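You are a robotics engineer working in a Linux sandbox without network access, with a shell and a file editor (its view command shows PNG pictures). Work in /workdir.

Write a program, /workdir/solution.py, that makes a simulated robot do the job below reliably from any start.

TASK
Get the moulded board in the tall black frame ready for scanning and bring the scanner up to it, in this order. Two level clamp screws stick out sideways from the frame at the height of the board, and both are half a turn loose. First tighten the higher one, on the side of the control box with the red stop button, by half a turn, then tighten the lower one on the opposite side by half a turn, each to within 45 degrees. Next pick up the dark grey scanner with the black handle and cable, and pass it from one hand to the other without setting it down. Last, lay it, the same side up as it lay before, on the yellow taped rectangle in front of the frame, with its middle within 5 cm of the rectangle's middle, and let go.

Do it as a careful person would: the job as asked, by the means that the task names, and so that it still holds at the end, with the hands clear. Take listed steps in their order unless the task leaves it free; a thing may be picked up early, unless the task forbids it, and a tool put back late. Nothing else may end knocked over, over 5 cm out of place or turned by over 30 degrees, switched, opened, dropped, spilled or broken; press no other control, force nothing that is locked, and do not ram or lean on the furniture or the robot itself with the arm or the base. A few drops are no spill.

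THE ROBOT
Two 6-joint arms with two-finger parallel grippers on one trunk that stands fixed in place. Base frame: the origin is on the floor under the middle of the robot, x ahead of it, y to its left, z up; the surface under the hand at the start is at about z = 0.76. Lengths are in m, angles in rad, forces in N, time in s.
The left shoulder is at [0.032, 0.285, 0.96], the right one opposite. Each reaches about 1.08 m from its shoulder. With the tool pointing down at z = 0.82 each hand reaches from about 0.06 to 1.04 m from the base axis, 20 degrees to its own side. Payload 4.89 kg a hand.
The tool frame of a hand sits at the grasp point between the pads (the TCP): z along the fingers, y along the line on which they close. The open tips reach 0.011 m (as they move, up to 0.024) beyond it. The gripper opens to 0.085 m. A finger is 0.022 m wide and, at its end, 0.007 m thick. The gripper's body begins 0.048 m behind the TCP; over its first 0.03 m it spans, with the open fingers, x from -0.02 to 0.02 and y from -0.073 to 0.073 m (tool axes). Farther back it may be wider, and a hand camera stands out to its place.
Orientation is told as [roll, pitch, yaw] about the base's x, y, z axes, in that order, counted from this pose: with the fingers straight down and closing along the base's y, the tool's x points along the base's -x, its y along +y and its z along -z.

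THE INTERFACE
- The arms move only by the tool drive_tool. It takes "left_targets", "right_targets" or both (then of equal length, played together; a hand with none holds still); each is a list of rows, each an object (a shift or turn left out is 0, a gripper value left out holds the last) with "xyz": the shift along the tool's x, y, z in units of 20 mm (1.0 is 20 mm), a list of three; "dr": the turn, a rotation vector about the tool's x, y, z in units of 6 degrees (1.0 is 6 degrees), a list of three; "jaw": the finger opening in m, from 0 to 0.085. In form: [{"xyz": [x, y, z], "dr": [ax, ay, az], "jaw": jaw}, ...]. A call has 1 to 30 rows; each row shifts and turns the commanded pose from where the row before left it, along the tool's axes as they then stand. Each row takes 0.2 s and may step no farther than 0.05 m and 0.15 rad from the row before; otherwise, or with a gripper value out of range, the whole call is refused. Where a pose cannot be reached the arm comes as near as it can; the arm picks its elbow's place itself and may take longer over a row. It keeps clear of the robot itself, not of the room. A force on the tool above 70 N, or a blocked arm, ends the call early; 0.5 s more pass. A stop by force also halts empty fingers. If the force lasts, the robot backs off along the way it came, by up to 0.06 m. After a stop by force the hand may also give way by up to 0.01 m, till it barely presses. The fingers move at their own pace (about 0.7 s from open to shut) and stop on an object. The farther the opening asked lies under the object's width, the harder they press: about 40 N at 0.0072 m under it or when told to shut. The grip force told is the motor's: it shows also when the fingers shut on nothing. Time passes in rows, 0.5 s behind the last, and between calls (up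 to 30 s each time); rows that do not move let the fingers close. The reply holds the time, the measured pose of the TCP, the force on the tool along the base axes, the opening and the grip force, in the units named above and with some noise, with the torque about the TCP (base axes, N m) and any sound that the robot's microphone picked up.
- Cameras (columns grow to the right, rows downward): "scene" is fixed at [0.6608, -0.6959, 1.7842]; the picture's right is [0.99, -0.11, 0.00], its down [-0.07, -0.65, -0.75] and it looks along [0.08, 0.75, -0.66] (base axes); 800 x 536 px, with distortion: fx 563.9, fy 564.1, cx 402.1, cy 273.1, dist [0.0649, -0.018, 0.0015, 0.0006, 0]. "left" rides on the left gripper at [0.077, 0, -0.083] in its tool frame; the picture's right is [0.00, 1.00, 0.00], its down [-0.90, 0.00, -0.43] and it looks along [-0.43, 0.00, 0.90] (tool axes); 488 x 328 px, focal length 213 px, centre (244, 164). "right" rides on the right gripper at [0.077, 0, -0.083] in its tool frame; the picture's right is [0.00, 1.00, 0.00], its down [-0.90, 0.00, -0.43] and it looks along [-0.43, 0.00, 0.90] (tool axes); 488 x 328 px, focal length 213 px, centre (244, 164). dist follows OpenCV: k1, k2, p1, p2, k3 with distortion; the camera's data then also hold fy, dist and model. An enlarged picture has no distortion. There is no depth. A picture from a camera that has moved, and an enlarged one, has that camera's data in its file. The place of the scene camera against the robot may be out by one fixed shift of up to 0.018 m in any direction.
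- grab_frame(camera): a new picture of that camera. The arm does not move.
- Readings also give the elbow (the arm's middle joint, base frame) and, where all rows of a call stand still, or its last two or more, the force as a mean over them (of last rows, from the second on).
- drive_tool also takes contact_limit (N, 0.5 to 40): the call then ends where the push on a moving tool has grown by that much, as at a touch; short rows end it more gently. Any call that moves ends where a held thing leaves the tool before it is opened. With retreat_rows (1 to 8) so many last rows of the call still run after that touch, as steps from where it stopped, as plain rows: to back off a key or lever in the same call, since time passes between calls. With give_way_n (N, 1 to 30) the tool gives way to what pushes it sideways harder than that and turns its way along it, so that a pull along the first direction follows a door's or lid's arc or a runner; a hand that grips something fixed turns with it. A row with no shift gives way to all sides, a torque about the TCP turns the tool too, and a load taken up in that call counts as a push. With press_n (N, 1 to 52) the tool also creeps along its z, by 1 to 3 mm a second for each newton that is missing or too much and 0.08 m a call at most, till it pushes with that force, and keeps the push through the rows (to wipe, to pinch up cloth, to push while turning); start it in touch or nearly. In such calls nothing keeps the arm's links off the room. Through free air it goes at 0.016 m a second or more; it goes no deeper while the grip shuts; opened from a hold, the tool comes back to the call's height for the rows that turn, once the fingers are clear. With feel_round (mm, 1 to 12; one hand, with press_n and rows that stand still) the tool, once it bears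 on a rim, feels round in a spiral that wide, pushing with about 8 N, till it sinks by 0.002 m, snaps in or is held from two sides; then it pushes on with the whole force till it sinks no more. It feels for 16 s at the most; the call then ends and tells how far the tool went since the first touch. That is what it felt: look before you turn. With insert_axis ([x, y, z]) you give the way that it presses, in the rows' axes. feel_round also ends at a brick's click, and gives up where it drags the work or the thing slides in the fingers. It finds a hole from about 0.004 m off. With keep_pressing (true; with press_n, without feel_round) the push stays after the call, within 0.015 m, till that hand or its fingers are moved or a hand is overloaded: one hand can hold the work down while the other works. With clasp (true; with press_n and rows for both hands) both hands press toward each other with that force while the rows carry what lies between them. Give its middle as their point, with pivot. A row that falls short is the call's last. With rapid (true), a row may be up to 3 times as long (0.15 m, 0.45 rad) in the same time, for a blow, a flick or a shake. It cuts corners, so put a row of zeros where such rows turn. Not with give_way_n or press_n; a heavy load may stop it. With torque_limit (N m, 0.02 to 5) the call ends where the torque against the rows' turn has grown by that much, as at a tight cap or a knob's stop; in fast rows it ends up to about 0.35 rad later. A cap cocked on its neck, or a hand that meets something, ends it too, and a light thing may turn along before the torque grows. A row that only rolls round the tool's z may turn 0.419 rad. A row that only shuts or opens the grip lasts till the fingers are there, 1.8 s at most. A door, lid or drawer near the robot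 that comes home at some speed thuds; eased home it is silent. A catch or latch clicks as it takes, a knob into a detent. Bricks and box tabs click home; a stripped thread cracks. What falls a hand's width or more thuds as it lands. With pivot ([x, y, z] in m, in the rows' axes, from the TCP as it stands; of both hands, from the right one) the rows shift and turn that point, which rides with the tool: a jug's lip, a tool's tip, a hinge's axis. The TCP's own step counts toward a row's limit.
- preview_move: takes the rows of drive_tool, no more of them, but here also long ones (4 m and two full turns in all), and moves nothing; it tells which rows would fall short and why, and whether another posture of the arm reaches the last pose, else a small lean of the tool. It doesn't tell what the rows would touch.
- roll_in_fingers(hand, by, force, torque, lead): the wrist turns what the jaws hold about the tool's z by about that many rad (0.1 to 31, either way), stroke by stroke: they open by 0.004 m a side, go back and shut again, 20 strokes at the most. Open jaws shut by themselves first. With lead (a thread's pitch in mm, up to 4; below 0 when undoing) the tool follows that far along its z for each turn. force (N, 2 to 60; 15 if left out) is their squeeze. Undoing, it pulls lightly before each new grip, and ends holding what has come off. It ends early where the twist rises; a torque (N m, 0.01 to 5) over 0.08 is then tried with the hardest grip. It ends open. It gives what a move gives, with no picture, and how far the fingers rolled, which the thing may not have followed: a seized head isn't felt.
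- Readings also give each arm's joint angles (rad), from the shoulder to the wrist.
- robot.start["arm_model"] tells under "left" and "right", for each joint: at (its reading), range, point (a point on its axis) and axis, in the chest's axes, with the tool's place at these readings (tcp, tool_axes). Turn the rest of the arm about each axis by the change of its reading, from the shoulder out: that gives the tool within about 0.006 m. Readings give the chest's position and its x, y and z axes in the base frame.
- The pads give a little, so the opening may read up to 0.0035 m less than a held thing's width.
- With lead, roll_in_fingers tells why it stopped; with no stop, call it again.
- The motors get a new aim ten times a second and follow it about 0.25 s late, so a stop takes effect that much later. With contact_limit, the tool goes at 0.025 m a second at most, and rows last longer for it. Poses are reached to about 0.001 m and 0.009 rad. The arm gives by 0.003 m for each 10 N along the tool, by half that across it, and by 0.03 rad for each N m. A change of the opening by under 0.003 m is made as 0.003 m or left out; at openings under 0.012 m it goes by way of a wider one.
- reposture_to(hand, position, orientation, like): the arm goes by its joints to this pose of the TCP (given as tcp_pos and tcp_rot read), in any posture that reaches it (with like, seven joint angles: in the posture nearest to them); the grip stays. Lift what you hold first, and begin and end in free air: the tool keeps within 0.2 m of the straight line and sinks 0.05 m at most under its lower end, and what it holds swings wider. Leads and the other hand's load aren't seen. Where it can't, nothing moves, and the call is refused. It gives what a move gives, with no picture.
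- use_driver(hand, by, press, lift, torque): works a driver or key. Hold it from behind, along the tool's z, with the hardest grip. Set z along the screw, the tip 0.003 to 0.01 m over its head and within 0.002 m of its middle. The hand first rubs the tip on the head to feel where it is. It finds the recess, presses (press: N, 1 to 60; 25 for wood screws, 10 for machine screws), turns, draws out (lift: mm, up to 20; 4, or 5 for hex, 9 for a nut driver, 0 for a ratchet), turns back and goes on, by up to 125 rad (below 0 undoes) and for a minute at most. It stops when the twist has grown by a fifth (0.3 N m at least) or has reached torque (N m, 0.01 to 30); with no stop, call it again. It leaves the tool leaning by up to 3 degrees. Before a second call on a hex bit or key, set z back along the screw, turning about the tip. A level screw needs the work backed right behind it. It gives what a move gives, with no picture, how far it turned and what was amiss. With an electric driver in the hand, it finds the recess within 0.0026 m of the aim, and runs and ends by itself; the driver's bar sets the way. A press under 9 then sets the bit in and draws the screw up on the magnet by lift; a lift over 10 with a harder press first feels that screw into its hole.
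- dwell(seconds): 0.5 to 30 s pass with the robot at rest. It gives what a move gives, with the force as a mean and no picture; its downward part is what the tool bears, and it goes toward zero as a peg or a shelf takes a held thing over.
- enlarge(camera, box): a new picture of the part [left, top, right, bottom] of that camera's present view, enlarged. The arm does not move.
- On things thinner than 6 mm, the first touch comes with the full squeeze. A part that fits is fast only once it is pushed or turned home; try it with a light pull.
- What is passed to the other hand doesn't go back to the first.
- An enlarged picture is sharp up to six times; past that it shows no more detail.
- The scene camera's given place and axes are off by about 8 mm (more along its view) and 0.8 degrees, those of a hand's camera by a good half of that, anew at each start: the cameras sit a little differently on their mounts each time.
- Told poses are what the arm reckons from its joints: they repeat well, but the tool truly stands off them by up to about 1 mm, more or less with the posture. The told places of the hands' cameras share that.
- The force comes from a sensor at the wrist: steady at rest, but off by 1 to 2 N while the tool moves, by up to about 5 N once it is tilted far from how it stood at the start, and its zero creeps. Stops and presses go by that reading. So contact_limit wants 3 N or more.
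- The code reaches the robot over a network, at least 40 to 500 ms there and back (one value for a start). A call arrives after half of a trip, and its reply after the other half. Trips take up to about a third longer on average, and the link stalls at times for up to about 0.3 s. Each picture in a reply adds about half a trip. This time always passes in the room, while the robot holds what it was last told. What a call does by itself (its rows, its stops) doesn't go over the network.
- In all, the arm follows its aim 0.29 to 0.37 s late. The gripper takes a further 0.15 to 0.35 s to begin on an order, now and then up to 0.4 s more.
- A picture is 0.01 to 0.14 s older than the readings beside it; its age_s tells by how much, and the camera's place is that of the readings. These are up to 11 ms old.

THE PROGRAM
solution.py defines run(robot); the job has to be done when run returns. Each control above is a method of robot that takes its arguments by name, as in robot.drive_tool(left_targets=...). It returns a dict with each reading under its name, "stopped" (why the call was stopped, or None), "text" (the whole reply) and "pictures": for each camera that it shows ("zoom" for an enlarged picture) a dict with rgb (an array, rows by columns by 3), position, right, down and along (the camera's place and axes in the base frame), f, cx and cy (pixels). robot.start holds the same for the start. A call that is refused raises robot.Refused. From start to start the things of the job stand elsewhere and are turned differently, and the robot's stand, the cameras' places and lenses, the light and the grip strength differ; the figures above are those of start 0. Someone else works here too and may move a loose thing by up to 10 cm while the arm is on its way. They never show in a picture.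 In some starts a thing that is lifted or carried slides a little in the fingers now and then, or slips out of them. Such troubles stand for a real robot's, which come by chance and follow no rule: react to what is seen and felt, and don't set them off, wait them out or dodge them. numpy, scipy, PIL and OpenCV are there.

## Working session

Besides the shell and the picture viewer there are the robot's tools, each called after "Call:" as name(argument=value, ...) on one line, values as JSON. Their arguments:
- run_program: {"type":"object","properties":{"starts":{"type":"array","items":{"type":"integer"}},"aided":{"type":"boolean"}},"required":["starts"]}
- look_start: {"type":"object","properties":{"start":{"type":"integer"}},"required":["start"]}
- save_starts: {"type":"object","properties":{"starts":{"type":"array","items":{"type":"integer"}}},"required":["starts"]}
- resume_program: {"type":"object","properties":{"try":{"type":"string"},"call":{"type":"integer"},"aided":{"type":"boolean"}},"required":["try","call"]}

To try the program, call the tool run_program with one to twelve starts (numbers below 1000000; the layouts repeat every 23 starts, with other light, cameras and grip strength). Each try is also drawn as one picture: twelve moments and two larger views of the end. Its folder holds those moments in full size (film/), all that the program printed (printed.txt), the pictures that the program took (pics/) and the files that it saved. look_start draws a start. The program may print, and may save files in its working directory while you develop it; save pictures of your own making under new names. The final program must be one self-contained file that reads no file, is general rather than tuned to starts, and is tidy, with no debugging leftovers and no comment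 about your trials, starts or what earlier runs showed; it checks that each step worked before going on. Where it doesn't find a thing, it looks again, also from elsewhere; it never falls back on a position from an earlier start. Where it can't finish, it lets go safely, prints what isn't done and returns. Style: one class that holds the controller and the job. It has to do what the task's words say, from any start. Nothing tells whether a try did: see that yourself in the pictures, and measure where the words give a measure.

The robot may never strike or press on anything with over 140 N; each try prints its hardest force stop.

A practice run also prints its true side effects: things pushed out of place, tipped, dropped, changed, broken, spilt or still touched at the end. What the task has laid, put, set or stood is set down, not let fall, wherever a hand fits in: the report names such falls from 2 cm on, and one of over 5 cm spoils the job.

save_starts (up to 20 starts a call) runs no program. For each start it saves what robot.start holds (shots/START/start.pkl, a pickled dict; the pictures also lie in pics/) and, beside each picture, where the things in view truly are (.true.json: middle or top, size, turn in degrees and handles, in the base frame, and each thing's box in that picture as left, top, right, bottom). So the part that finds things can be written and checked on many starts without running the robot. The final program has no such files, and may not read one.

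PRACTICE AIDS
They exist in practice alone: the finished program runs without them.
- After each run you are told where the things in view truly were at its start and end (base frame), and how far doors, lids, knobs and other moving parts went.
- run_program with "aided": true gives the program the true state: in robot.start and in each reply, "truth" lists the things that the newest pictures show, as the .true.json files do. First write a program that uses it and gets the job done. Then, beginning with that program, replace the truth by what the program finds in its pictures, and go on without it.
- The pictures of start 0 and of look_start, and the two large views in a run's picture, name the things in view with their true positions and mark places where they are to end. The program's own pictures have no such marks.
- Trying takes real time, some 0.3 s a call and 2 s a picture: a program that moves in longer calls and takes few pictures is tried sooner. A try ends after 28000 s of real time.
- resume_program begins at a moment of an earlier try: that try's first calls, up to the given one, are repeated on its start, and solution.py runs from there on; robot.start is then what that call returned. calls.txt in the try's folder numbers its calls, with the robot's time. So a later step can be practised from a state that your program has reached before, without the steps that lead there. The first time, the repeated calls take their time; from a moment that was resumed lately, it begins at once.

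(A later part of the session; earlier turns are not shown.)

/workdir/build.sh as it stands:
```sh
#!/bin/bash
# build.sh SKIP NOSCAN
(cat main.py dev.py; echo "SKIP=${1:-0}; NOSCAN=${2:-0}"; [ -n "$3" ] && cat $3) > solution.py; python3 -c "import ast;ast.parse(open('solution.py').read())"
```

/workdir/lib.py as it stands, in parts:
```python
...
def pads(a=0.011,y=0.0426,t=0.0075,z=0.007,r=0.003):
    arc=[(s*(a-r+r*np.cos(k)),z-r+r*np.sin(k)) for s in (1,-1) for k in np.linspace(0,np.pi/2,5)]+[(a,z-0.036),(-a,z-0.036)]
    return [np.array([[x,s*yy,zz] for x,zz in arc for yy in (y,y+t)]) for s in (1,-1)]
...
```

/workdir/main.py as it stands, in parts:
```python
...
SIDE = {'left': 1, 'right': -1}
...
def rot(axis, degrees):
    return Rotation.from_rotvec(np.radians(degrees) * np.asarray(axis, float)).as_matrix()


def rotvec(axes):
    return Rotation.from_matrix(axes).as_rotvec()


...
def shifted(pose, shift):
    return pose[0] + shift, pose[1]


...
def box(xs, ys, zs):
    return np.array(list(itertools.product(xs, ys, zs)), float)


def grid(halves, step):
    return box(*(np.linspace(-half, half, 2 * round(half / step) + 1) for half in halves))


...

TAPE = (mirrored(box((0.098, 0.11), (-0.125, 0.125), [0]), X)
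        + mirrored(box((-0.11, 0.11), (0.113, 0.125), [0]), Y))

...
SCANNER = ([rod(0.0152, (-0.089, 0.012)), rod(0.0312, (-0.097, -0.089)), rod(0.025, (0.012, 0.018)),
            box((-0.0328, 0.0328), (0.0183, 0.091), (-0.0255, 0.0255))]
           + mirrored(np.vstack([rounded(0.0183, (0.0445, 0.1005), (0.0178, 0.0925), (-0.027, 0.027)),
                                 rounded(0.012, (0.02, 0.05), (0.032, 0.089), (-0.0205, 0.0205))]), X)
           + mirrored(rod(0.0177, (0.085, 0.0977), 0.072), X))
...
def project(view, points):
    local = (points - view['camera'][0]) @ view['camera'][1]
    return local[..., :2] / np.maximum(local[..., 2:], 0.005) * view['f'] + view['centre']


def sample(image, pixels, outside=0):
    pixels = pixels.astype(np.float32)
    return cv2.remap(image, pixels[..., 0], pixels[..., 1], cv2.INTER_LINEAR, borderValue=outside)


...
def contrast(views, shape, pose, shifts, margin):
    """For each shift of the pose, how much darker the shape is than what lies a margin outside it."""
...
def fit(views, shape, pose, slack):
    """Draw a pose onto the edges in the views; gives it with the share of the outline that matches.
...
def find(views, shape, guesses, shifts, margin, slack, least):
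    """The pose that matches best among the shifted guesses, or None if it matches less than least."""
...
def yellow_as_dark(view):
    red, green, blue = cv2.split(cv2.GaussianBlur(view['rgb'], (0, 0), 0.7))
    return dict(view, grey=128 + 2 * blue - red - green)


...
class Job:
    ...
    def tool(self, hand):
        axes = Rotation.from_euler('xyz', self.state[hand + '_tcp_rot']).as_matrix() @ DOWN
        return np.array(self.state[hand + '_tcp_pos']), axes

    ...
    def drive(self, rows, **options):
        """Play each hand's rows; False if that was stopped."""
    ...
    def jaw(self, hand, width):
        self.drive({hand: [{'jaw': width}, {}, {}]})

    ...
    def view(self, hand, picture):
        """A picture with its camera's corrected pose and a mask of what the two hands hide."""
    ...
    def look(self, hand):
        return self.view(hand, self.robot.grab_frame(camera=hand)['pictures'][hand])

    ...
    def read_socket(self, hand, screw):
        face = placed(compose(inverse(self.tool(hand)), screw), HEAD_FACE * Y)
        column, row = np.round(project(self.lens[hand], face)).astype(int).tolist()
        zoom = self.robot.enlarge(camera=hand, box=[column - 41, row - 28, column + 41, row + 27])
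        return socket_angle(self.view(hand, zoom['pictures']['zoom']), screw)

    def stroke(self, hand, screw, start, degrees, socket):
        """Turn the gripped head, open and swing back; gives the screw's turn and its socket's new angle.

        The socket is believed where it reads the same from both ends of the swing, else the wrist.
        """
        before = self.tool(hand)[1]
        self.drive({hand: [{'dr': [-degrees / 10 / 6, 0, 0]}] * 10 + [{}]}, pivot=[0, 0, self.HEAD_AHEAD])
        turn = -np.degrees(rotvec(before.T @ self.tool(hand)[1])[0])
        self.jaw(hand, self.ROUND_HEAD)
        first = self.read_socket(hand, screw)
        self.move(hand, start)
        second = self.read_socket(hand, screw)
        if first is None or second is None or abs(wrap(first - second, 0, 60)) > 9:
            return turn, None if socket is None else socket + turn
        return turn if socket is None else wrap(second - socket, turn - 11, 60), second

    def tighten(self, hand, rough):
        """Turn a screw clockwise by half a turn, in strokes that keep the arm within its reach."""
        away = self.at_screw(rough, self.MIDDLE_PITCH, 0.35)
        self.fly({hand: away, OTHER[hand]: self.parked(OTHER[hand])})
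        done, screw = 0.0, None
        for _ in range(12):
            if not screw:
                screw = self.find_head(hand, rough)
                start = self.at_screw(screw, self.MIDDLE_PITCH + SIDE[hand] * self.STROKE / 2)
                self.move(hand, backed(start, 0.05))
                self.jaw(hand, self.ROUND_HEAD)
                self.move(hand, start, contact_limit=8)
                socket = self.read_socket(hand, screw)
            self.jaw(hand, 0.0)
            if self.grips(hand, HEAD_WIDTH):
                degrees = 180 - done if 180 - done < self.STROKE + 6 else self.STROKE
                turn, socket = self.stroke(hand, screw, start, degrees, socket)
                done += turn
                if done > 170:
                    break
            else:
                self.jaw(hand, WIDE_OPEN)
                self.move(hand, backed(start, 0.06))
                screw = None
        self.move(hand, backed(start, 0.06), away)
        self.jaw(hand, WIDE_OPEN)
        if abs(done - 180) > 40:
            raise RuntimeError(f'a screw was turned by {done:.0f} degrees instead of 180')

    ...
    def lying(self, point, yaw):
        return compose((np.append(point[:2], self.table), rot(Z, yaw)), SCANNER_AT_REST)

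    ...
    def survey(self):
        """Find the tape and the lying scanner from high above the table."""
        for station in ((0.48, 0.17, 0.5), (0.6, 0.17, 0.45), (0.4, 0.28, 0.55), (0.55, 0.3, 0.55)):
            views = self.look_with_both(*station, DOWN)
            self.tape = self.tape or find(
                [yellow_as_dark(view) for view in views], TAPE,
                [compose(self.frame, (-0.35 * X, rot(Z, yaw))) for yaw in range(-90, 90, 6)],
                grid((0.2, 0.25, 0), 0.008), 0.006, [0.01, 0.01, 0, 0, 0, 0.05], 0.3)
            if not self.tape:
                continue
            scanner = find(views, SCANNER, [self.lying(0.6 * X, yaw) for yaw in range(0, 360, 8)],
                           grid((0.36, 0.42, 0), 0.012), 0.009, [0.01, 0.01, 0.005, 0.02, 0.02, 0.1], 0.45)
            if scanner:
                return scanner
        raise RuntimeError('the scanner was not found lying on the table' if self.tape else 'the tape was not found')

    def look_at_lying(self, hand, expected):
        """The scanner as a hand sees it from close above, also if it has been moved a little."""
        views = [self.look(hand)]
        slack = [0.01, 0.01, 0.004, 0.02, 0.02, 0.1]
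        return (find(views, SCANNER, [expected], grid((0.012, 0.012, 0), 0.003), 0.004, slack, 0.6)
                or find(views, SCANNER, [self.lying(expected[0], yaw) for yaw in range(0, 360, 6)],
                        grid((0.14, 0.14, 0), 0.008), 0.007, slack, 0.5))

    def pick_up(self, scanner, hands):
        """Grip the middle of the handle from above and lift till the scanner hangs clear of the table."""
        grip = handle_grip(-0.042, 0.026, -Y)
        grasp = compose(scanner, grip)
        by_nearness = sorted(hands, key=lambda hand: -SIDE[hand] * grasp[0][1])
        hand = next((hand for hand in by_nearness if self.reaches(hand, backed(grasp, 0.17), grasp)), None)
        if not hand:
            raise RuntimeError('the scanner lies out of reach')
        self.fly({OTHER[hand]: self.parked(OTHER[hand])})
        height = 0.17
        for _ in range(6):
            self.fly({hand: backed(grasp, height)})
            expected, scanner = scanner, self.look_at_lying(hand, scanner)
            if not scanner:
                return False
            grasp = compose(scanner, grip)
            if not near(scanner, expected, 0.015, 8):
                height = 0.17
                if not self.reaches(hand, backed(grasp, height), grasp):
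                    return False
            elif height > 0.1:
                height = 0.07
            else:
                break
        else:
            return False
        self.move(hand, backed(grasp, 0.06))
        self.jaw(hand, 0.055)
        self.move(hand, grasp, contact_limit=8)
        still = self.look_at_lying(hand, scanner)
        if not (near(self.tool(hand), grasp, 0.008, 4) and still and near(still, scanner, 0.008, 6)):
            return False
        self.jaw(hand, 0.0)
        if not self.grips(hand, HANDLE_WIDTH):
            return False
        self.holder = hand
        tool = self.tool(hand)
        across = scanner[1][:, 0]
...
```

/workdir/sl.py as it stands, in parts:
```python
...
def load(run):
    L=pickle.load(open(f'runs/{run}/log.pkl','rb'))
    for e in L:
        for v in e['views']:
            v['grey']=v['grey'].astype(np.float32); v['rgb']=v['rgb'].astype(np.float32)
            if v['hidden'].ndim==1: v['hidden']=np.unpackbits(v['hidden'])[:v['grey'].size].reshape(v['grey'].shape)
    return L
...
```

View /workdir/view/t.png

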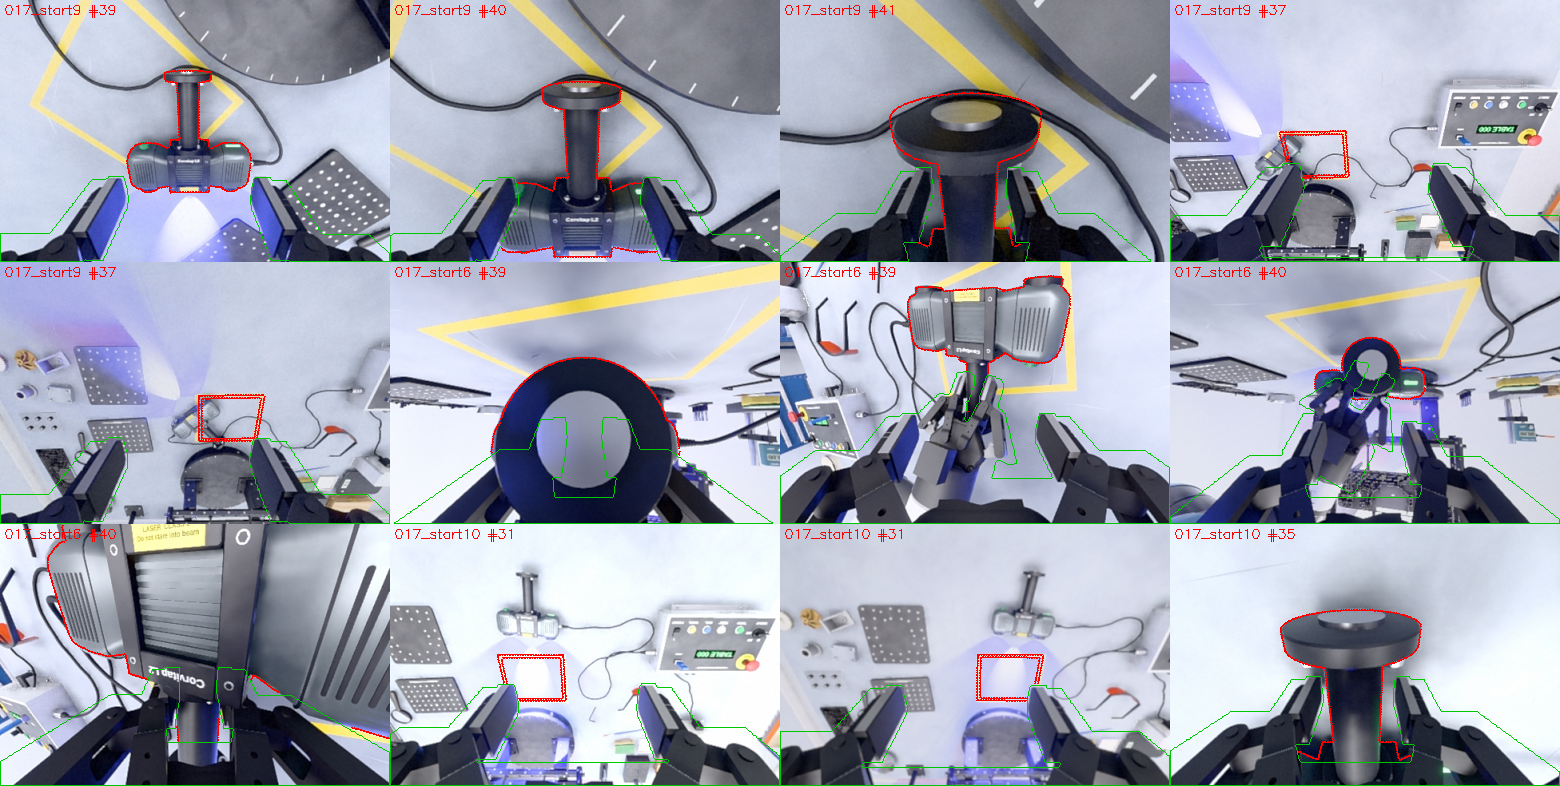

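```bash
cd /workdir; sed -n '/#26 socket/,/#36 socket/p' runs/017_start9/dev.txt | grep -v socket | sed 's/, /,/g' | head -16; echo; sed -n '/#14 socket/,/#18 socket/p' runs/017_start15/dev.txt | grep -v socket| sed 's/, /,/g'
```

```text
168 jaw<tighten r p=[1.0607,-0.3278,1.1193] F=[3.3,1.0,-13.6] w=0.0132 g=25.0  
171 stroke<tighten r p=[1.0611,-0.3276,1.1222] F=[-1.8,-0.2,-23.9] w=0.0132 g=24.9  
174 jaw<stroke r p=[1.0604,-0.327,1.123] F=[2.6,-0.1,2.0] w=0.0357 g=0.0  
177 move<stroke r p=[1.0596,-0.3274,1.1261] F=[3.7,-0.4,3.0] w=0.0357 g=0.0  
180 jaw<tighten r p=[1.0607,-0.3274,1.1192] F=[3.5,0.4,-16.0] w=0.0132 g=24.7  
183 stroke<tighten r p=[1.0615,-0.3272,1.122] F=[-2.6,1.3,-25.1] w=0.0132 g=24.7  
186 jaw<stroke r p=[1.0611,-0.3268,1.1229] F=[1.9,-0.4,2.7] w=0.0357 g=0.0  
189 move<stroke r p=[1.0592,-0.3278,1.1275] F=[2.8,0.3,3.7] w=0.0357 g=0.0  
192 jaw<tighten r p=[1.0607,-0.3277,1.1191] F=[3.6,0.6,-18.0] w=0.0132 g=24.8  
195 stroke<tighten r p=[1.0607,-0.3277,1.1201] F=[2.8,0.8,-18.4] w=0.0132 g=24.6  
198 jaw<stroke r p=[1.0597,-0.3276,1.1208] F=[2.9,-0.2,2.4] w=0.0357 g=0.0  
200 move<stroke r p=[1.0584,-0.327,1.1276] F=[3.0,-0.2,3.7] w=0.0357 g=0.1  
203 jaw<tighten r p=[1.0604,-0.3274,1.1193] F=[4.1,0.5,-17.9] w=0.0132 g=25.3  
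206 stroke<tighten r p=[1.0603,-0.3272,1.1202] F=[1.6,1.0,-20.7] w=0.0129 g=24.6  
209 jaw<stroke r p=[1.0593,-0.3271,1.1206] F=[2.7,-0.4,3.6] w=0.0357 g=0.2  
212 move<stroke r p=[1.0596,-0.3263,1.1281] F=[2.9,-1.3,3.2] w=0.0357 g=0.1  

66 jaw<tighten l p=[1.0608,0.2578,1.1707] F=[5.3,1.6,5.3] w=0.0136 g=38.5  
69 stroke<tighten l p=[1.0602,0.2577,1.1674] F=[6.4,4.1,6.0] w=0.0136 g=39.1  
72 jaw<stroke l p=[1.0602,0.2577,1.1675] F=[1.6,3.4,-0.1] w=0.0352 g=0.1  
74 move<stroke l p=[1.0588,0.2566,1.1654] F=[0.9,2.6,-0.4] w=0.0352 g=0.0  
76 jaw<tighten l p=[1.0599,0.2564,1.1712] F=[6.8,-0.2,7.4] w=0.0133 g=38.6  
79 stroke<tighten l p=[1.059,0.2563,1.1685] F=[7.6,1.4,7.9] w=0.0133 g=38.8  
82 jaw<stroke l p=[1.0591,0.2562,1.1685] F=[1.4,3.5,0.4] w=0.0352 g=0.0  
84 move<stroke l p=[1.0592,0.2575,1.1643] F=[0.8,2.4,-0.1] w=0.0352 g=0.0  
```

```bash
cd /workdir; cat > t5.py <<'EOF'
from sl import *
from main import *
import glob
np.set_printoptions(precision=3,suppress=True,linewidth=200)
L=load('017_start9'); e=L[41]
print(fit(e['views'],SCANNER,e['args'][0][0],e['args'][3]))
sets=[]
for r in sorted(glob.glob('runs/01[67]_*')):
    e=[e for e in load(r[5:]) if e['name']=='tape'][0]; sets.append((r[9:],e['views'],e['pose'][0]))
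for k in (10,14,16,20,7,13,15,18,21,11):
    s=pickle.load(open(f'shots/{k}/start.pkl','rb'))
    class R: start=s
    j=Job(R); sets.append((k,[j.view(h,s['pictures'][h]) for h in SIDE],np.array([0.795,0.02+{10:-.05,20:.05}.get(k,0),0.76])))
G=[(np.array([0.75,0,0.76]),rot(Z,y)) for y in range(-90,90,6)]; sh=grid((0.2,0.25,0),0.008)
for name,V,tr in sets:
    out=[]
    for gain in (1,2):
        W=[dict(w,grey=128+(w['grey']-128)*gain) for w in map(yellow_as_dark,V)]
        far=np.linalg.norm((sh+[0.75,0,0]-tr)[:,:2],axis=1)>0.03
        for s_ in (sh,sh[far]):
            rk=sorted([(c.max(),shifted(g,s_[c.argmax()])) for g in G for c in [contrast(W,TAPE,g,s_,0.006)]],key=lambda a:-a[0])
            f=[fit(W,TAPE,g,[0.01,0.01,0,0,0,0.05]) for _,g in rk[:4]]
            if s_ is not sh: f=[a for a in f if np.linalg.norm((a[0][0]-tr)[:2])>0.03] or f
            p,m_=max(f,key=lambda a:a[1]); out.append(f'c={rk[0][0]:.2f} m={m_:.2f} e={np.linalg.norm((p[0]-tr)[:2]):.3f}')
    print(name,' | '.join(out))
EOF
python3 t5.py
```

```text
((array([ 0.816, -0.124,  0.79 ]), array([[-0.654, -0.756, -0.021],
       [ 0.756, -0.654, -0.033],
       [ 0.011, -0.038,  0.999]])), 0.5128953456878662)
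start0 c=0.56 m=0.71 e=0.026 | c=0.35 m=0.21 e=0.245 | c=0.58 m=0.66 e=0.005 | c=0.36 m=0.23 e=0.245
start1 c=0.54 m=0.58 e=0.000 | c=0.35 m=0.47 e=0.032 | c=0.59 m=0.59 e=0.000 | c=0.39 m=0.48 e=0.032
start10 c=0.64 m=0.49 e=0.002 | c=0.32 m=0.27 e=0.083 | c=0.71 m=0.53 e=0.010 | c=0.34 m=0.32 e=0.083
start15 c=0.46 m=0.49 e=0.008 | c=0.24 m=0.33 e=0.047 | c=0.48 m=0.49 e=0.000 | c=0.24 m=0.35 e=0.046
start3 c=0.47 m=0.52 e=0.007 | c=0.34 m=0.29 e=0.057 | c=0.50 m=0.52 e=0.007 | c=0.39 m=0.32 e=0.055
start6 c=0.65 m=0.52 e=0.003 | c=0.38 m=0.29 e=0.032 | c=0.68 m=0.52 e=0.003 | c=0.42 m=0.29 e=0.040
start9 c=0.50 m=0.52 e=0.004 | c=0.31 m=0.39 e=0.030 | c=0.50 m=0.53 e=0.004 | c=0.32 m=0.41 e=0.030
10 c=0.61 m=0.52 e=0.009 | c=0.27 m=0.26 e=0.083 | c=0.71 m=0.56 e=0.009 | c=0.32 m=0.34 e=0.047
14 c=0.34 m=0.42 e=0.007 | c=0.20 m=0.20 e=0.058 | c=0.43 m=0.53 e=0.007 | c=0.27 m=0.28 e=0.042
16 c=0.54 m=0.72 e=0.012 | c=0.44 m=0.53 e=0.052 | c=0.55 m=0.73 e=0.012 | c=0.48 m=0.56 e=0.051
20 c=0.57 m=0.80 e=0.012 | c=0.33 m=0.46 e=0.039 | c=0.62 m=0.84 e=0.012 | c=0.38 m=0.52 e=0.038
7 c=0.62 m=0.56 e=0.004 | c=0.32 m=0.36 e=0.056 | c=0.63 m=0.56 e=0.004 | c=0.34 m=0.39 e=0.059
13 c=0.51 m=0.47 e=0.006 | c=0.27 m=0.31 e=0.039 | c=0.56 m=0.48 e=0.005 | c=0.30 m=0.33 e=0.044
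15 c=0.35 m=0.43 e=0.023 | c=0.21 m=0.22 e=0.043 | c=0.42 m=0.46 e=0.023 | c=0.27 m=0.25 e=0.043
18 c=0.43 m=0.53 e=0.011 | c=0.24 m=0.25 e=0.038 | c=0.48 m=0.57 e=0.019 | c=0.24 m=0.31 e=0.037
21 c=0.46 m=0.54 e=0.004 | c=0.22 m=0.29 e=0.031 | c=0.50 m=0.54 e=0.004 | c=0.27 m=0.37 e=0.019
11 c=0.45 m=0.56 e=0.032 | c=0.45 m=0.56 e=0.032 | c=0.49 m=0.56 e=0.032 | c=0.49 m=0.56 e=0.032
```

```bash
cd /workdir; cat > t6.py <<'EOF'
from sl import *
from main import *
np.set_printoptions(precision=4,suppress=True,linewidth=200)
ims=[]
for r in ('017_start3','017_start6','017_start1'):
    e=[e for e in load(r) if e['name']=='tape'][0]
    for v in e['views']:
        xs=np.arange(-0.17,0.17,0.001); P=np.array([0.795,0.02,0.76])+xs[:,None,None]*X+xs[None,:,None]*Y
        im=sample(v['rgb'],project(v,P)); ims.append(im[:,:,::-1].astype(np.uint8)[::2,::2])
        y=im[...,0]+im[...,1]-2*im[...,2]
        out=[]
        for prof in (np.median(y[:,100:240],axis=1),np.median(y[100:240],axis=0)):
            t=(prof.max()+np.median(prof))/2; out.append(xs[np.flatnonzero(np.diff(prof>t))]+0.0005)
        print(out)
EOF
python3 t6.py
```

```text
[array([-0.1055, -0.0935,  0.1135,  0.1305]), array([-0.1315, -0.1165,  0.1205,  0.1295])]
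[array([-0.1085, -0.0965,  0.1105,  0.1255]), array([-0.1365, -0.1225,  0.1155,  0.1235])]
[array([-0.1125, -0.0995,  0.1055,  0.1215]), array([-0.1315, -0.1185,  0.1165,  0.1305])]
[array([-0.1195, -0.1075,  0.0945,  0.1105]), array([-0.1315, -0.1175])]
[array([-0.1115, -0.0985,  0.1065,  0.1215]), array([-0.1255, -0.1125,  0.1215,  0.1365])]
[array([-0.1155, -0.1025,  0.1035,  0.1175]), array([-0.1295, -0.1175,  0.1175,  0.1325])]
```

```bash
cd /workdir; cat > ed.py <<'EOF'
s=open('main.py').read()
def rep(a,b):
    global s
    assert s.count(a)==1,(s.count(a),a); s=s.replace(a,b); open('main.py','w').write(s)
def block(a,b,new):
    global s
    i=s.index(a); j=s.index(b,i); s=s[:i]+new+s[j:]; open('main.py','w').write(s)
EOF
python3 - <<'EOF'
from ed import *
rep("""box((0.098, 0.11), (-0.125, 0.125), [0])""","box((0.103, 0.117), (-0.132, 0.132), [0])")
rep("""box((-0.11, 0.11), (0.113, 0.125), [0])""","box((-0.117, 0.117), (0.118, 0.132), [0])")
rep("128 + 2 * blue - red - green","128 + 2 * (2 * blue - red - green)")
block("    def stroke(","        second = self.read_socket",'''    def swing(self, hand, degrees):
        """Turn the hand clockwise about the screw between its pads."""
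        self.drive({hand: [{'dr': [-degrees / 10 / 6, 0, 0]}] * 10 + [{}]}, pivot=[0, 0, self.HEAD_AHEAD])

    def stroke(self, hand, screw, degrees, socket):
        """Turn the gripped head, open and swing back; gives the screw's turn and its socket's new angle.

        The socket is believed where it reads the same from both ends of the swing, else the wrist.
        """
        before = self.tool(hand)[1]
        self.swing(hand, degrees)
        turn = -np.degrees(rotvec(before.T @ self.tool(hand)[1])[0])
        self.jaw(hand, self.ROUND_HEAD)
        first = self.read_socket(hand, screw)
        self.swing(hand, -turn)
''')
rep("self.stroke(hand, screw, start, degrees, socket)","self.stroke(hand, screw, degrees, socket)")
block("    def look_at_lying","    def pick_up",'''    def look_at_lying(self, hand, expected, least):
        """The scanner as a hand sees it from close above, also if it has been moved meanwhile."""
        views = [self.look(hand)]
        slack = [0.01, 0.01, 0.004, 0.02, 0.02, 0.1]
        return (find(views, SCANNER, [shifted(expected, shift) for shift in grid((0.008, 0.008, 0), 0.004)],
                     grid((0.002, 0.002, 0), 0.002), 0.003, slack, least + 0.1)
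                or find(views, SCANNER, [self.lying(expected[0], yaw) for yaw in range(0, 360, 6)],
                        grid((0.14, 0.14, 0), 0.008), 0.007, slack, least))

''')
rep("scanner, self.look_at_lying(hand, scanner)","scanner, self.look_at_lying(hand, scanner, 0.5 if height > 0.1 else 0.4)")
rep("still = self.look_at_lying(hand, scanner)","still = self.look_at_lying(hand, scanner, 0.25)")
EOF
python3 t5.py | cut -d'|' -f1,2; ./build.sh 0 0
```

```text
((array([ 0.816, -0.124,  0.79 ]), array([[-0.654, -0.756, -0.021],
       [ 0.756, -0.654, -0.033],
       [ 0.011, -0.038,  0.999]])), 0.5128953456878662)
start0 c=0.97 m=0.97 e=0.009 | c=0.50 m=0.47 e=0.074 
start1 c=0.95 m=0.96 e=0.008 | c=0.50 m=0.57 e=0.034 
start10 c=0.90 m=0.91 e=0.006 | c=0.38 m=0.43 e=0.078 
start15 c=0.81 m=0.81 e=0.002 | c=0.39 m=0.45 e=0.046 
start3 c=0.94 m=0.92 e=0.008 | c=0.45 m=0.50 e=0.055 
start6 c=0.82 m=0.81 e=0.004 | c=0.39 m=0.36 e=0.054 
start9 c=0.71 m=0.77 e=0.005 | c=0.39 m=0.50 e=0.040 
10 c=0.89 m=0.90 e=0.004 | c=0.37 m=0.39 e=0.076 
14 c=0.76 m=0.74 e=0.003 | c=0.39 m=0.37 e=0.041 
16 c=0.83 m=0.90 e=0.005 | c=0.49 m=0.57 e=0.054 
20 c=0.82 m=0.99 e=0.005 | c=0.50 m=0.65 e=0.033 
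7 c=0.98 m=1.00 e=0.004 | c=0.59 m=0.60 e=0.034 
13 c=0.60 m=0.57 e=0.004 | c=0.28 m=0.34 e=0.067 
15 c=0.59 m=0.66 e=0.003 | c=0.23 m=0.33 e=0.063 
18 c=0.58 m=0.63 e=0.008 | c=0.27 m=0.32 e=0.243 
21 c=0.60 m=0.51 e=0.006 | c=0.29 m=0.32 e=0.032 
11 c=0.91 m=0.84 e=0.011 | c=0.53 m=0.49 e=0.036 
```

```bash
cd /workdir; python3 - <<'EOF'
from ed import *
rep("[0.01, 0.01, 0, 0, 0, 0.05], 0.3)","[0.01, 0.01, 0, 0, 0, 0.05], 0.45)")
EOF
./build.sh 0 0
```

```text
(no output)
```

Call:
run_program(starts=[9,2,4,5,7,11,13,14,16,19,20,22], aided=true)

```text
start 9: the program ran to its end; ended at 340 s after 152 calls; force stops 0; side effects: none; picture: runs/018_start9/film.png
truly, at the start (base frame, m): upper clamp screw middle [1.066, 0.182, 1.168], turned to 180.0 degrees (shut 0.0, open 720.0); lower clamp screw middle [1.065, -0.29, 1.121], turned to 180.0 degrees (shut 0.0, open 720.0); scanner tool head middle [0.824, -0.135, 0.792], turned 131.0 degrees; taped scan spot top [0.795, -0.03, 0.76], turned -90.0 degrees
truly, at the end (base frame, m): upper clamp screw middle [1.066, 0.181, 1.168], turned to 0.3 degrees (shut 0.0, open 720.0); lower clamp screw middle [1.065, -0.289, 1.121], turned to 1.4 degrees (shut 0.0, open 720.0); scanner tool head middle [0.78, -0.026, 0.792], turned -75.0 degrees; taped scan spot top [0.795, -0.03, 0.76], turned -90.0 degrees
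truly, parts that move: upper clamp screw turns from 0 (shut) to 720 (open) degrees: 180 at the start, 0.2 to 180 on the way, 0.3 at the end; lower clamp screw turns from 0 (shut) to 720 (open) degrees: 180 at the start, 1.4 to 180.9 on the way, 1.4 at the end; long clamp pad slides from 0 (shut) to 2 (open) mm: 0 at the start, 0 to 0 on the way, 0 at the end; long clamp screw turns from 0 (shut) to 720 (open) degrees: 0 at the start, 0 to 0.1 on the way, 0.1 at the end; target frame turns from 0 (shut) to 270 (open) degrees: 0 at the start, 0 to 0 on the way, 0 at the end; lower clamp pad slides from 0 (shut) to 2 (open) mm: 0.6 at the start, 0 to 0.6 on the way, 0 at the end; upper clamp pad slides from 0 (shut) to 2 (open) mm: 0.6 at the start, 0 to 0.6 on the way, 0 at the end; gauge lifting lever turns from 0 (shut) to 60 (open) degrees: -0 at the start, -0 to -0 on the way, -0 at the end
Done: both screws are tightened and the scanner lies on the tape.

start 2: the program ran to its end; ended at 285 s after 145 calls; force stops 0; side effects: none; picture: runs/018_start2/film.png
truly, at the start (base frame, m): upper clamp screw middle [1.066, 0.232, 1.168], turned to 180.0 degrees (shut 0.0, open 720.0); lower clamp screw middle [1.065, -0.24, 1.121], turned to 180.0 degrees (shut 0.0, open 720.0); scanner tool head middle [0.682, 0.025, 0.792], turned 6.0 degrees; taped scan spot top [0.795, 0.02, 0.76], turned -90.0 degrees
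truly, at the end (base frame, m): upper clamp screw middle [1.066, 0.231, 1.168], turned to -4.2 degrees (shut 0.0, open 720.0); lower clamp screw middle [1.065, -0.239, 1.121], turned to 3.9 degrees (shut 0.0, open 720.0); scanner tool head middle [0.779, 0.023, 0.792], turned -75.0 degrees; taped scan spot top [0.795, 0.02, 0.76], turned -90.0 degrees
truly, parts that move: upper clamp screw turns from 0 (shut) to 720 (open) degrees: 180 at the start, -4.2 to 180 on the way, -4.2 at the end; lower clamp screw turns from 0 (shut) to 720 (open) degrees: 180 at the start, 3.9 to 180.4 on the way, 3.9 at the end; scan button slides from 0 (shut) to 3 (open) mm: -0 at the start, -0 to -0 on the way, -0 at the end; long clamp pad slides from 0 (shut) to 2 (open) mm: 0 at the start, 0 to 0 on the way, 0 at the end; long clamp screw turns from 0 (shut) to 720 (open) degrees: 0 at the start, 0 to 0.1 on the way, 0.1 at the end; target frame turns from 0 (shut) to 270 (open) degrees: 0 at the start, 0 to 0 on the way, 0 at the end; lower clamp pad slides from 0 (shut) to 2 (open) mm: 0.6 at the start, 0 to 0.6 on the way, 0 at the end; upper clamp pad slides from 0 (shut) to 2 (open) mm: 0.6 at the start, -0 to 0.6 on the way, -0 at the end
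Done: both screws are tightened and the scanner lies on the tape.

start 4: the program ran to its end; ended at 269 s after 146 calls; force stops 0; side effects: none; picture: runs/018_start4/film.png
truly, at the start (base frame, m): upper clamp screw middle [1.066, 0.232, 1.168], turned to 180.0 degrees (shut 0.0, open 720.0); lower clamp screw middle [1.065, -0.24, 1.121], turned to 180.0 degrees (shut 0.0, open 720.0); scanner tool head middle [0.558, 0.02, 0.792], turned 88.0 degrees; taped scan spot top [0.795, 0.02, 0.76], turned -90.0 degrees
truly, at the end (base frame, m): upper clamp screw middle [1.066, 0.231, 1.168], turned to -4.4 degrees (shut 0.0, open 720.0); lower clamp screw middle [1.065, -0.239, 1.121], turned to 3.6 degrees (shut 0.0, open 720.0); scanner tool head middle [0.781, 0.031, 0.792], turned -104.0 degrees; taped scan spot top [0.795, 0.02, 0.76], turned -90.0 degrees
truly, parts that move: upper clamp screw turns from 0 (shut) to 720 (open) degrees: 180 at the start, -4.4 to 180 on the way, -4.4 at the end; lower clamp screw turns from 0 (shut) to 720 (open) degrees: 180 at the start, 3.6 to 180.8 on the way, 3.6 at the end; scan button slides from 0 (shut) to 3 (open) mm: -0 at the start, -0 to -0 on the way, -0 at the end; power switch turns from -13 (shut) to 13 (open) degrees: 13 at the start, 13 to 13 on the way, 13 at the end; upper clamp pad slides from 0 (shut) to 2 (open) mm: 0.6 at the start, -0 to 0.6 on the way, -0 at the end; long clamp pad slides from 0 (shut) to 2 (open) mm: 0 at the start, 0 to 0 on the way, 0 at the end; long clamp screw turns from 0 (shut) to 720 (open) degrees: 0 at the start, 0 to 0.1 on the way, 0.1 at the end; target frame turns from 0 (shut) to 270 (open) degrees: 0 at the start, 0 to 0 on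 the way, -0 at the end
Done: both screws are tightened and the scanner lies on the tape.

start 5: the program ran to its end; ended at 270 s after 146 calls; force stops 0; side effects: none; picture: runs/018_start5/film.png
truly, at the start (base frame, m): upper clamp screw middle [1.066, 0.232, 1.168], turned to 180.0 degrees (shut 0.0, open 720.0); lower clamp screw middle [1.065, -0.24, 1.121], turned to 180.0 degrees (shut 0.0, open 720.0); scanner tool head middle [0.578, 0.02, 0.792], turned 105.0 degrees; taped scan spot top [0.795, 0.02, 0.76], turned -90.0 degrees
truly, at the end (base frame, m): upper clamp screw middle [1.066, 0.231, 1.168], turned to 1.2 degrees (shut 0.0, open 720.0); lower clamp screw middle [1.065, -0.239, 1.121], turned to 4.1 degrees (shut 0.0, open 720.0); scanner tool head middle [0.782, 0.036, 0.792], turned -104.0 degrees; taped scan spot top [0.795, 0.02, 0.76], turned -90.0 degrees
truly, parts that move: upper clamp screw turns from 0 (shut) to 720 (open) degrees: 180 at the start, 1.2 to 180 on the way, 1.2 at the end; lower clamp screw turns from 0 (shut) to 720 (open) degrees: 180 at the start, 4.1 to 180.7 on the way, 4.1 at the end; scan button slides from 0 (shut) to 3 (open) mm: -0 at the start, -0 to -0 on the way, -0 at the end; upper clamp pad slides from 0 (shut) to 2 (open) mm: 0.6 at the start, 0 to 0.6 on the way, 0 at the end; long clamp pad slides from 0 (shut) to 2 (open) mm: 0 at the start, 0 to 0 on the way, 0 at the end; long clamp screw turns from 0 (shut) to 720 (open) degrees: 0 at the start, 0 to 0.1 on the way, 0.1 at the end; target frame turns from 0 (shut) to 270 (open) degrees: 0 at the start, 0 to 0 on the way, 0 at the end; lower clamp pad slides from 0 (shut) to 2 (open) mm: 0.6 at the start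, 0 to 0.6 on the way, 0 at the end
Done: both screws are tightened and the scanner lies on the tape.

start 7: the program ran to its end; ended at 263 s after 145 calls; force stops 0; side effects: none; picture: runs/018_start7/film.png
truly, at the start (base frame, m): upper clamp screw middle [1.066, 0.232, 1.168], turned to 180.0 degrees (shut 0.0, open 720.0); lower clamp screw middle [1.065, -0.24, 1.121], turned to 180.0 degrees (shut 0.0, open 720.0); scanner tool head middle [0.472, -0.076, 0.792], turned -154.0 degrees; taped scan spot top [0.795, 0.02, 0.76], turned -90.0 degrees
truly, at the end (base frame, m): upper clamp screw middle [1.066, 0.231, 1.168], turned to -2.5 degrees (shut 0.0, open 720.0); lower clamp screw middle [1.065, -0.239, 1.121], turned to -0.5 degrees (shut 0.0, open 720.0); scanner tool head middle [0.776, 0.024, 0.792], turned -75.0 degrees; taped scan spot top [0.795, 0.02, 0.76], turned -90.0 degrees
truly, parts that move: upper clamp screw turns from 0 (shut) to 720 (open) degrees: 180 at the start, -2.5 to 180 on the way, -2.5 at the end; lower clamp screw turns from 0 (shut) to 720 (open) degrees: 180 at the start, -0.6 to 180 on the way, -0.5 at the end; power switch turns from -13 (shut) to 13 (open) degrees: 13 at the start, 13 to 13 on the way, 13 at the end; upper clamp pad slides from 0 (shut) to 2 (open) mm: 0.6 at the start, -0 to 0.6 on the way, -0 at the end; long clamp screw turns from 0 (shut) to 720 (open) degrees: 0 at the start, 0 to 0.1 on the way, 0.1 at the end; target frame turns from 0 (shut) to 270 (open) degrees: 0 at the start, 0 to 0 on the way, 0 at the end; lower clamp pad slides from 0 (shut) to 2 (open) mm: 0.6 at the start, 0 to 0.6 on the way, 0 at the end; long clamp pad slides from 0 (shut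) to 2 (open) mm: 0 at the start, 0 to 0 on the way, 0 at the end
Done: both screws are tightened and the scanner lies on the tape.

start 11: the program ran to its end; ended at 265 s after 145 calls; force stops 0; side effects: none; picture: runs/018_start11/film.png
truly, at the start (base frame, m): upper clamp screw middle [1.066, 0.232, 1.168], turned to 180.0 degrees (shut 0.0, open 720.0); lower clamp screw middle [1.065, -0.24, 1.121], turned to 180.0 degrees (shut 0.0, open 720.0); scanner tool head middle [0.574, -0.109, 0.792], turned -131.0 degrees; taped scan spot top [0.795, 0.02, 0.76], turned -90.0 degrees
truly, at the end (base frame, m): upper clamp screw middle [1.066, 0.231, 1.168], turned to -3.3 degrees (shut 0.0, open 720.0); lower clamp screw middle [1.065, -0.239, 1.121], turned to -1.7 degrees (shut 0.0, open 720.0); scanner tool head middle [0.777, 0.02, 0.792], turned -76.0 degrees; taped scan spot top [0.795, 0.02, 0.76], turned -90.0 degrees
truly, parts that move: upper clamp screw turns from 0 (shut) to 720 (open) degrees: 180 at the start, -3.3 to 180 on the way, -3.3 at the end; lower clamp screw turns from 0 (shut) to 720 (open) degrees: 180 at the start, -1.7 to 180.1 on the way, -1.7 at the end; power switch turns from -13 (shut) to 13 (open) degrees: 13 at the start, 13 to 13 on the way, 13 at the end; long clamp pad slides from 0 (shut) to 2 (open) mm: 0 at the start, 0 to 0 on the way, 0 at the end; long clamp screw turns from 0 (shut) to 720 (open) degrees: 0 at the start, 0 to 0.1 on the way, 0.1 at the end; target frame turns from 0 (shut) to 270 (open) degrees: 0 at the start, 0 to 0 on the way, 0 at the end; lower clamp pad slides from 0 (shut) to 2 (open) mm: 0.6 at the start, -0 to 0.6 on the way, -0 at the end; upper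 clamp pad slides from 0 (shut) to 2 (open) mm: 0.6 at the start, -0 to 0.6 on the way, -0 at the end
Done: both screws are tightened and the scanner lies on the tape.

start 13: the program ran to its end; ended at 292 s after 149 calls; force stops 0; side effects: none; picture: runs/018_start13/film.png
truly, at the start (base frame, m): upper clamp screw middle [1.066, 0.232, 1.168], turned to 180.0 degrees (shut 0.0, open 720.0); lower clamp screw middle [1.066, -0.24, 1.121], turned to 180.0 degrees (shut 0.0, open 720.0); scanner tool head middle [0.771, -0.048, 0.792], turned 9.0 degrees
truly, at the end (base frame, m): upper clamp screw middle [1.065, 0.231, 1.168], turned to -3.6 degrees (shut 0.0, open 720.0); lower clamp screw middle [1.066, -0.239, 1.121], turned to 5.5 degrees (shut 0.0, open 720.0); scanner tool head middle [0.781, 0.025, 0.792], turned -73.0 degrees; taped scan spot top [0.795, 0.02, 0.76], turned -90.0 degrees
truly, parts that move: upper clamp screw turns from 0 (shut) to 720 (open) degrees: 180 at the start, -3.6 to 180 on the way, -3.6 at the end; lower clamp screw turns from 0 (shut) to 720 (open) degrees: 180 at the start, 5.5 to 180.2 on the way, 5.5 at the end; upper clamp pad slides from 0 (shut) to 2 (open) mm: 0.6 at the start, -0 to 0.6 on the way, -0 at the end; long clamp pad slides from 0 (shut) to 2 (open) mm: 0 at the start, 0 to 0 on the way, 0 at the end; long clamp screw turns from 0 (shut) to 720 (open) degrees: 0 at the start, 0 to 0.1 on the way, 0.1 at the end; target frame turns from 0 (shut) to 270 (open) degrees: 0 at the start, 0 to 0 on the way, 0 at the end; lower clamp pad slides from 0 (shut) to 2 (open) mm: 0.6 at the start, 0 to 0.6 on the way, 0 at the end; gauge lifting lever turns from 0 (shut) to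 60 (open) degrees: -0 at the start, -0 to -0 on the way, -0 at the end
Done: both screws are tightened and the scanner lies on the tape.

start 14: the program ran to its end; ended at 287 s after 145 calls; force stops 0; side effects: none; picture: runs/018_start14/film.png
truly, at the start (base frame, m): upper clamp screw middle [1.066, 0.232, 1.168], turned to 180.0 degrees (shut 0.0, open 720.0); lower clamp screw middle [1.065, -0.24, 1.121], turned to 180.0 degrees (shut 0.0, open 720.0); scanner tool head middle [0.437, -0.023, 0.792], turned -78.0 degrees; taped scan spot top [0.795, 0.02, 0.76], turned -90.0 degrees
truly, at the end (base frame, m): upper clamp screw middle [1.066, 0.231, 1.168], turned to -1.5 degrees (shut 0.0, open 720.0); lower clamp screw middle [1.065, -0.239, 1.121], turned to 1.2 degrees (shut 0.0, open 720.0); scanner tool head middle [0.777, 0.022, 0.792], turned -74.0 degrees; taped scan spot top [0.795, 0.02, 0.76], turned -90.0 degrees
truly, parts that move: upper clamp screw turns from 0 (shut) to 720 (open) degrees: 180 at the start, -1.5 to 180 on the way, -1.5 at the end; lower clamp screw turns from 0 (shut) to 720 (open) degrees: 180 at the start, 1.2 to 180.5 on the way, 1.2 at the end; scan button slides from 0 (shut) to 3 (open) mm: -0 at the start, -0 to -0 on the way, -0 at the end; power switch turns from -13 (shut) to 13 (open) degrees: 13 at the start, 13 to 13 on the way, 13 at the end; long clamp pad slides from 0 (shut) to 2 (open) mm: 0 at the start, 0 to 0 on the way, 0 at the end; long clamp screw turns from 0 (shut) to 720 (open) degrees: 0 at the start, 0 to 0.1 on the way, 0.1 at the end; target frame turns from 0 (shut) to 270 (open) degrees: 0 at the start, 0 to 0 on the way, 0 at the end; lower clamp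 pad slides from 0 (shut) to 2 (open) mm: 0.6 at the start, 0 to 0.6 on the way, 0 at the end
Done: both screws are tightened and the scanner lies on the tape.

start 16: the program ran to its end; ended at 288 s after 166 calls; force stops 0; side effects: none; picture: runs/018_start16/film.png
truly, at the start (base frame, m): upper clamp screw middle [1.066, 0.232, 1.168], turned to 180.0 degrees (shut 0.0, open 720.0); lower clamp screw middle [1.066, -0.24, 1.121], turned to 180.0 degrees (shut 0.0, open 720.0); scanner tool head middle [0.525, 0.075, 0.792], turned -72.0 degrees; taped scan spot top [0.795, 0.02, 0.76], turned -90.0 degrees
truly, at the end (base frame, m): upper clamp screw middle [1.065, 0.231, 1.168], turned to -2.5 degrees (shut 0.0, open 720.0); lower clamp screw middle [1.066, -0.239, 1.121], turned to -0.3 degrees (shut 0.0, open 720.0); scanner tool head middle [0.781, 0.031, 0.792], turned -105.0 degrees; taped scan spot top [0.795, 0.02, 0.76], turned -90.0 degrees
truly, parts that move: upper clamp screw turns from 0 (shut) to 720 (open) degrees: 180 at the start, -2.8 to 180 on the way, -2.5 at the end; lower clamp screw turns from 0 (shut) to 720 (open) degrees: 180 at the start, -0.3 to 180.3 on the way, -0.3 at the end; scan button slides from 0 (shut) to 3 (open) mm: -0 at the start, -0 to -0 on the way, -0 at the end; long clamp pad slides from 0 (shut) to 2 (open) mm: 0 at the start, 0 to 0 on the way, 0 at the end; long clamp screw turns from 0 (shut) to 720 (open) degrees: 0 at the start, 0 to 0.1 on the way, 0.1 at the end; target frame turns from 0 (shut) to 270 (open) degrees: 0 at the start, 0 to 0 on the way, 0 at the end; lower clamp pad slides from 0 (shut) to 2 (open) mm: 0.6 at the start, 0 to 0.6 on the way, 0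 at the end; upper clamp pad slides from 0 (shut) to 2 (open) mm: 0.6 at the start, -0 to 0.6 on the way, -0 at the end
Done: both screws are tightened and the scanner lies on the tape.

start 19: the program ran to its end; ended at 295 s after 145 calls; force stops 0; side effects: none; picture: runs/018_start19/film.png
truly, at the start (base frame, m): upper clamp screw middle [1.066, 0.182, 1.168], turned to 180.0 degrees (shut 0.0, open 720.0); lower clamp screw middle [1.065, -0.29, 1.121], turned to 180.0 degrees (shut 0.0, open 720.0); scanner tool head middle [0.714, -0.11, 0.792], turned 46.0 degrees; taped scan spot top [0.795, -0.03, 0.76], turned -90.0 degrees
truly, at the end (base frame, m): upper clamp screw middle [1.066, 0.181, 1.168], turned to 1.7 degrees (shut 0.0, open 720.0); lower clamp screw middle [1.065, -0.289, 1.121], turned to 3.5 degrees (shut 0.0, open 720.0); scanner tool head middle [0.776, -0.029, 0.792], turned -75.0 degrees; taped scan spot top [0.795, -0.03, 0.76], turned -90.0 degrees
truly, parts that move: upper clamp screw turns from 0 (shut) to 720 (open) degrees: 180 at the start, 1.7 to 180 on the way, 1.7 at the end; lower clamp screw turns from 0 (shut) to 720 (open) degrees: 180 at the start, 3.5 to 180.8 on the way, 3.5 at the end; upper clamp pad slides from 0 (shut) to 2 (open) mm: 0.6 at the start, 0 to 0.6 on the way, 0 at the end; long clamp pad slides from 0 (shut) to 2 (open) mm: 0 at the start, 0 to 0 on the way, 0 at the end; long clamp screw turns from 0 (shut) to 720 (open) degrees: 0 at the start, 0 to 0.1 on the way, 0.1 at the end; target frame turns from 0 (shut) to 270 (open) degrees: 0 at the start, 0 to 0 on the way, 0 at the end; lower clamp pad slides from 0 (shut) to 2 (open) mm: 0.6 at the start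, 0 to 0.6 on the way, 0 at the end; gauge lifting lever turns from 0 (shut) to 60 (open) degrees: -0 at the start, -0 to -0 on the way, -0 at the end
Done: both screws are tightened and the scanner lies on the tape.

start 20: the program ran to its end; ended at 300 s after 145 calls; force stops 0; side effects: none; picture: runs/018_start20/film.png
truly, at the start (base frame, m): upper clamp screw middle [1.066, 0.282, 1.168], turned to 180.0 degrees (shut 0.0, open 720.0); lower clamp screw middle [1.065, -0.19, 1.121], turned to 180.0 degrees (shut 0.0, open 720.0); scanner tool head middle [0.544, -0.017, 0.792], turned -111.0 degrees; taped scan spot top [0.795, 0.07, 0.76], turned -90.0 degrees
truly, at the end (base frame, m): upper clamp screw middle [1.066, 0.281, 1.168], turned to -1.0 degrees (shut 0.0, open 720.0); lower clamp screw middle [1.065, -0.189, 1.121], turned to 1.9 degrees (shut 0.0, open 720.0); scanner tool head middle [0.775, 0.07, 0.792], turned -76.0 degrees; taped scan spot top [0.795, 0.07, 0.76], turned -90.0 degrees
truly, parts that move: upper clamp screw turns from 0 (shut) to 720 (open) degrees: 180 at the start, -1 to 180 on the way, -1 at the end; lower clamp screw turns from 0 (shut) to 720 (open) degrees: 180 at the start, 1.9 to 180.4 on the way, 1.9 at the end; scan button slides from 0 (shut) to 3 (open) mm: -0 at the start, -0 to -0 on the way, -0 at the end; long clamp pad slides from 0 (shut) to 2 (open) mm: 0 at the start, 0 to 0 on the way, 0 at the end; long clamp screw turns from 0 (shut) to 720 (open) degrees: 0 at the start, 0 to 0.1 on the way, 0.1 at the end; target frame turns from 0 (shut) to 270 (open) degrees: 0 at the start, 0 to 0 on the way, 0 at the end; lower clamp pad slides from 0 (shut) to 2 (open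) mm: 0.6 at the start, 0 to 0.6 on the way, 0 at the end; upper clamp pad slides from 0 (shut) to 2 (open) mm: 0.6 at the start, -0 to 0.6 on the way, -0 at the end
Done: both screws are tightened and the scanner lies on the tape.

start 22: the program ran to its end; ended at 286 s after 145 calls; force stops 0; side effects: none; picture: runs/018_start22/film.png
truly, at the start (base frame, m): upper clamp screw middle [1.066, 0.182, 1.168], turned to 180.0 degrees (shut 0.0, open 720.0); lower clamp screw middle [1.066, -0.29, 1.121], turned to 180.0 degrees (shut 0.0, open 720.0); scanner tool head middle [0.717, -0.069, 0.792], turned 80.0 degrees; taped scan spot top [0.795, -0.03, 0.76], turned -90.0 degrees
truly, at the end (base frame, m): upper clamp screw middle [1.065, 0.181, 1.168], turned to -5.8 degrees (shut 0.0, open 720.0); lower clamp screw middle [1.066, -0.289, 1.121], turned to 1.6 degrees (shut 0.0, open 720.0); scanner tool head middle [0.785, -0.028, 0.792], turned -75.0 degrees; taped scan spot top [0.795, -0.03, 0.76], turned -90.0 degrees
truly, parts that move: upper clamp screw turns from 0 (shut) to 720 (open) degrees: 180 at the start, -5.8 to 180 on the way, -5.8 at the end; lower clamp screw turns from 0 (shut) to 720 (open) degrees: 180 at the start, 1.6 to 180.9 on the way, 1.6 at the end; scan button slides from 0 (shut) to 3 (open) mm: -0 at the start, -0 to -0 on the way, -0 at the end; long clamp pad slides from 0 (shut) to 2 (open) mm: 0 at the start, 0 to 0 on the way, 0 at the end; long clamp screw turns from 0 (shut) to 720 (open) degrees: 0 at the start, 0 to 0.1 on the way, 0.1 at the end; target frame turns from 0 (shut) to 270 (open) degrees: 0 at the start, 0 to 0 on the way, 0 at the end; lower clamp pad slides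 from 0 (shut) to 2 (open) mm: 0.6 at the start, 0 to 0.6 on the way, 0 at the end; upper clamp pad slides from 0 (shut) to 2 (open) mm: 0.6 at the start, -0 to 0.6 on the way, -0 at the end
Done: both screws are tightened and the scanner lies on the tape.
```

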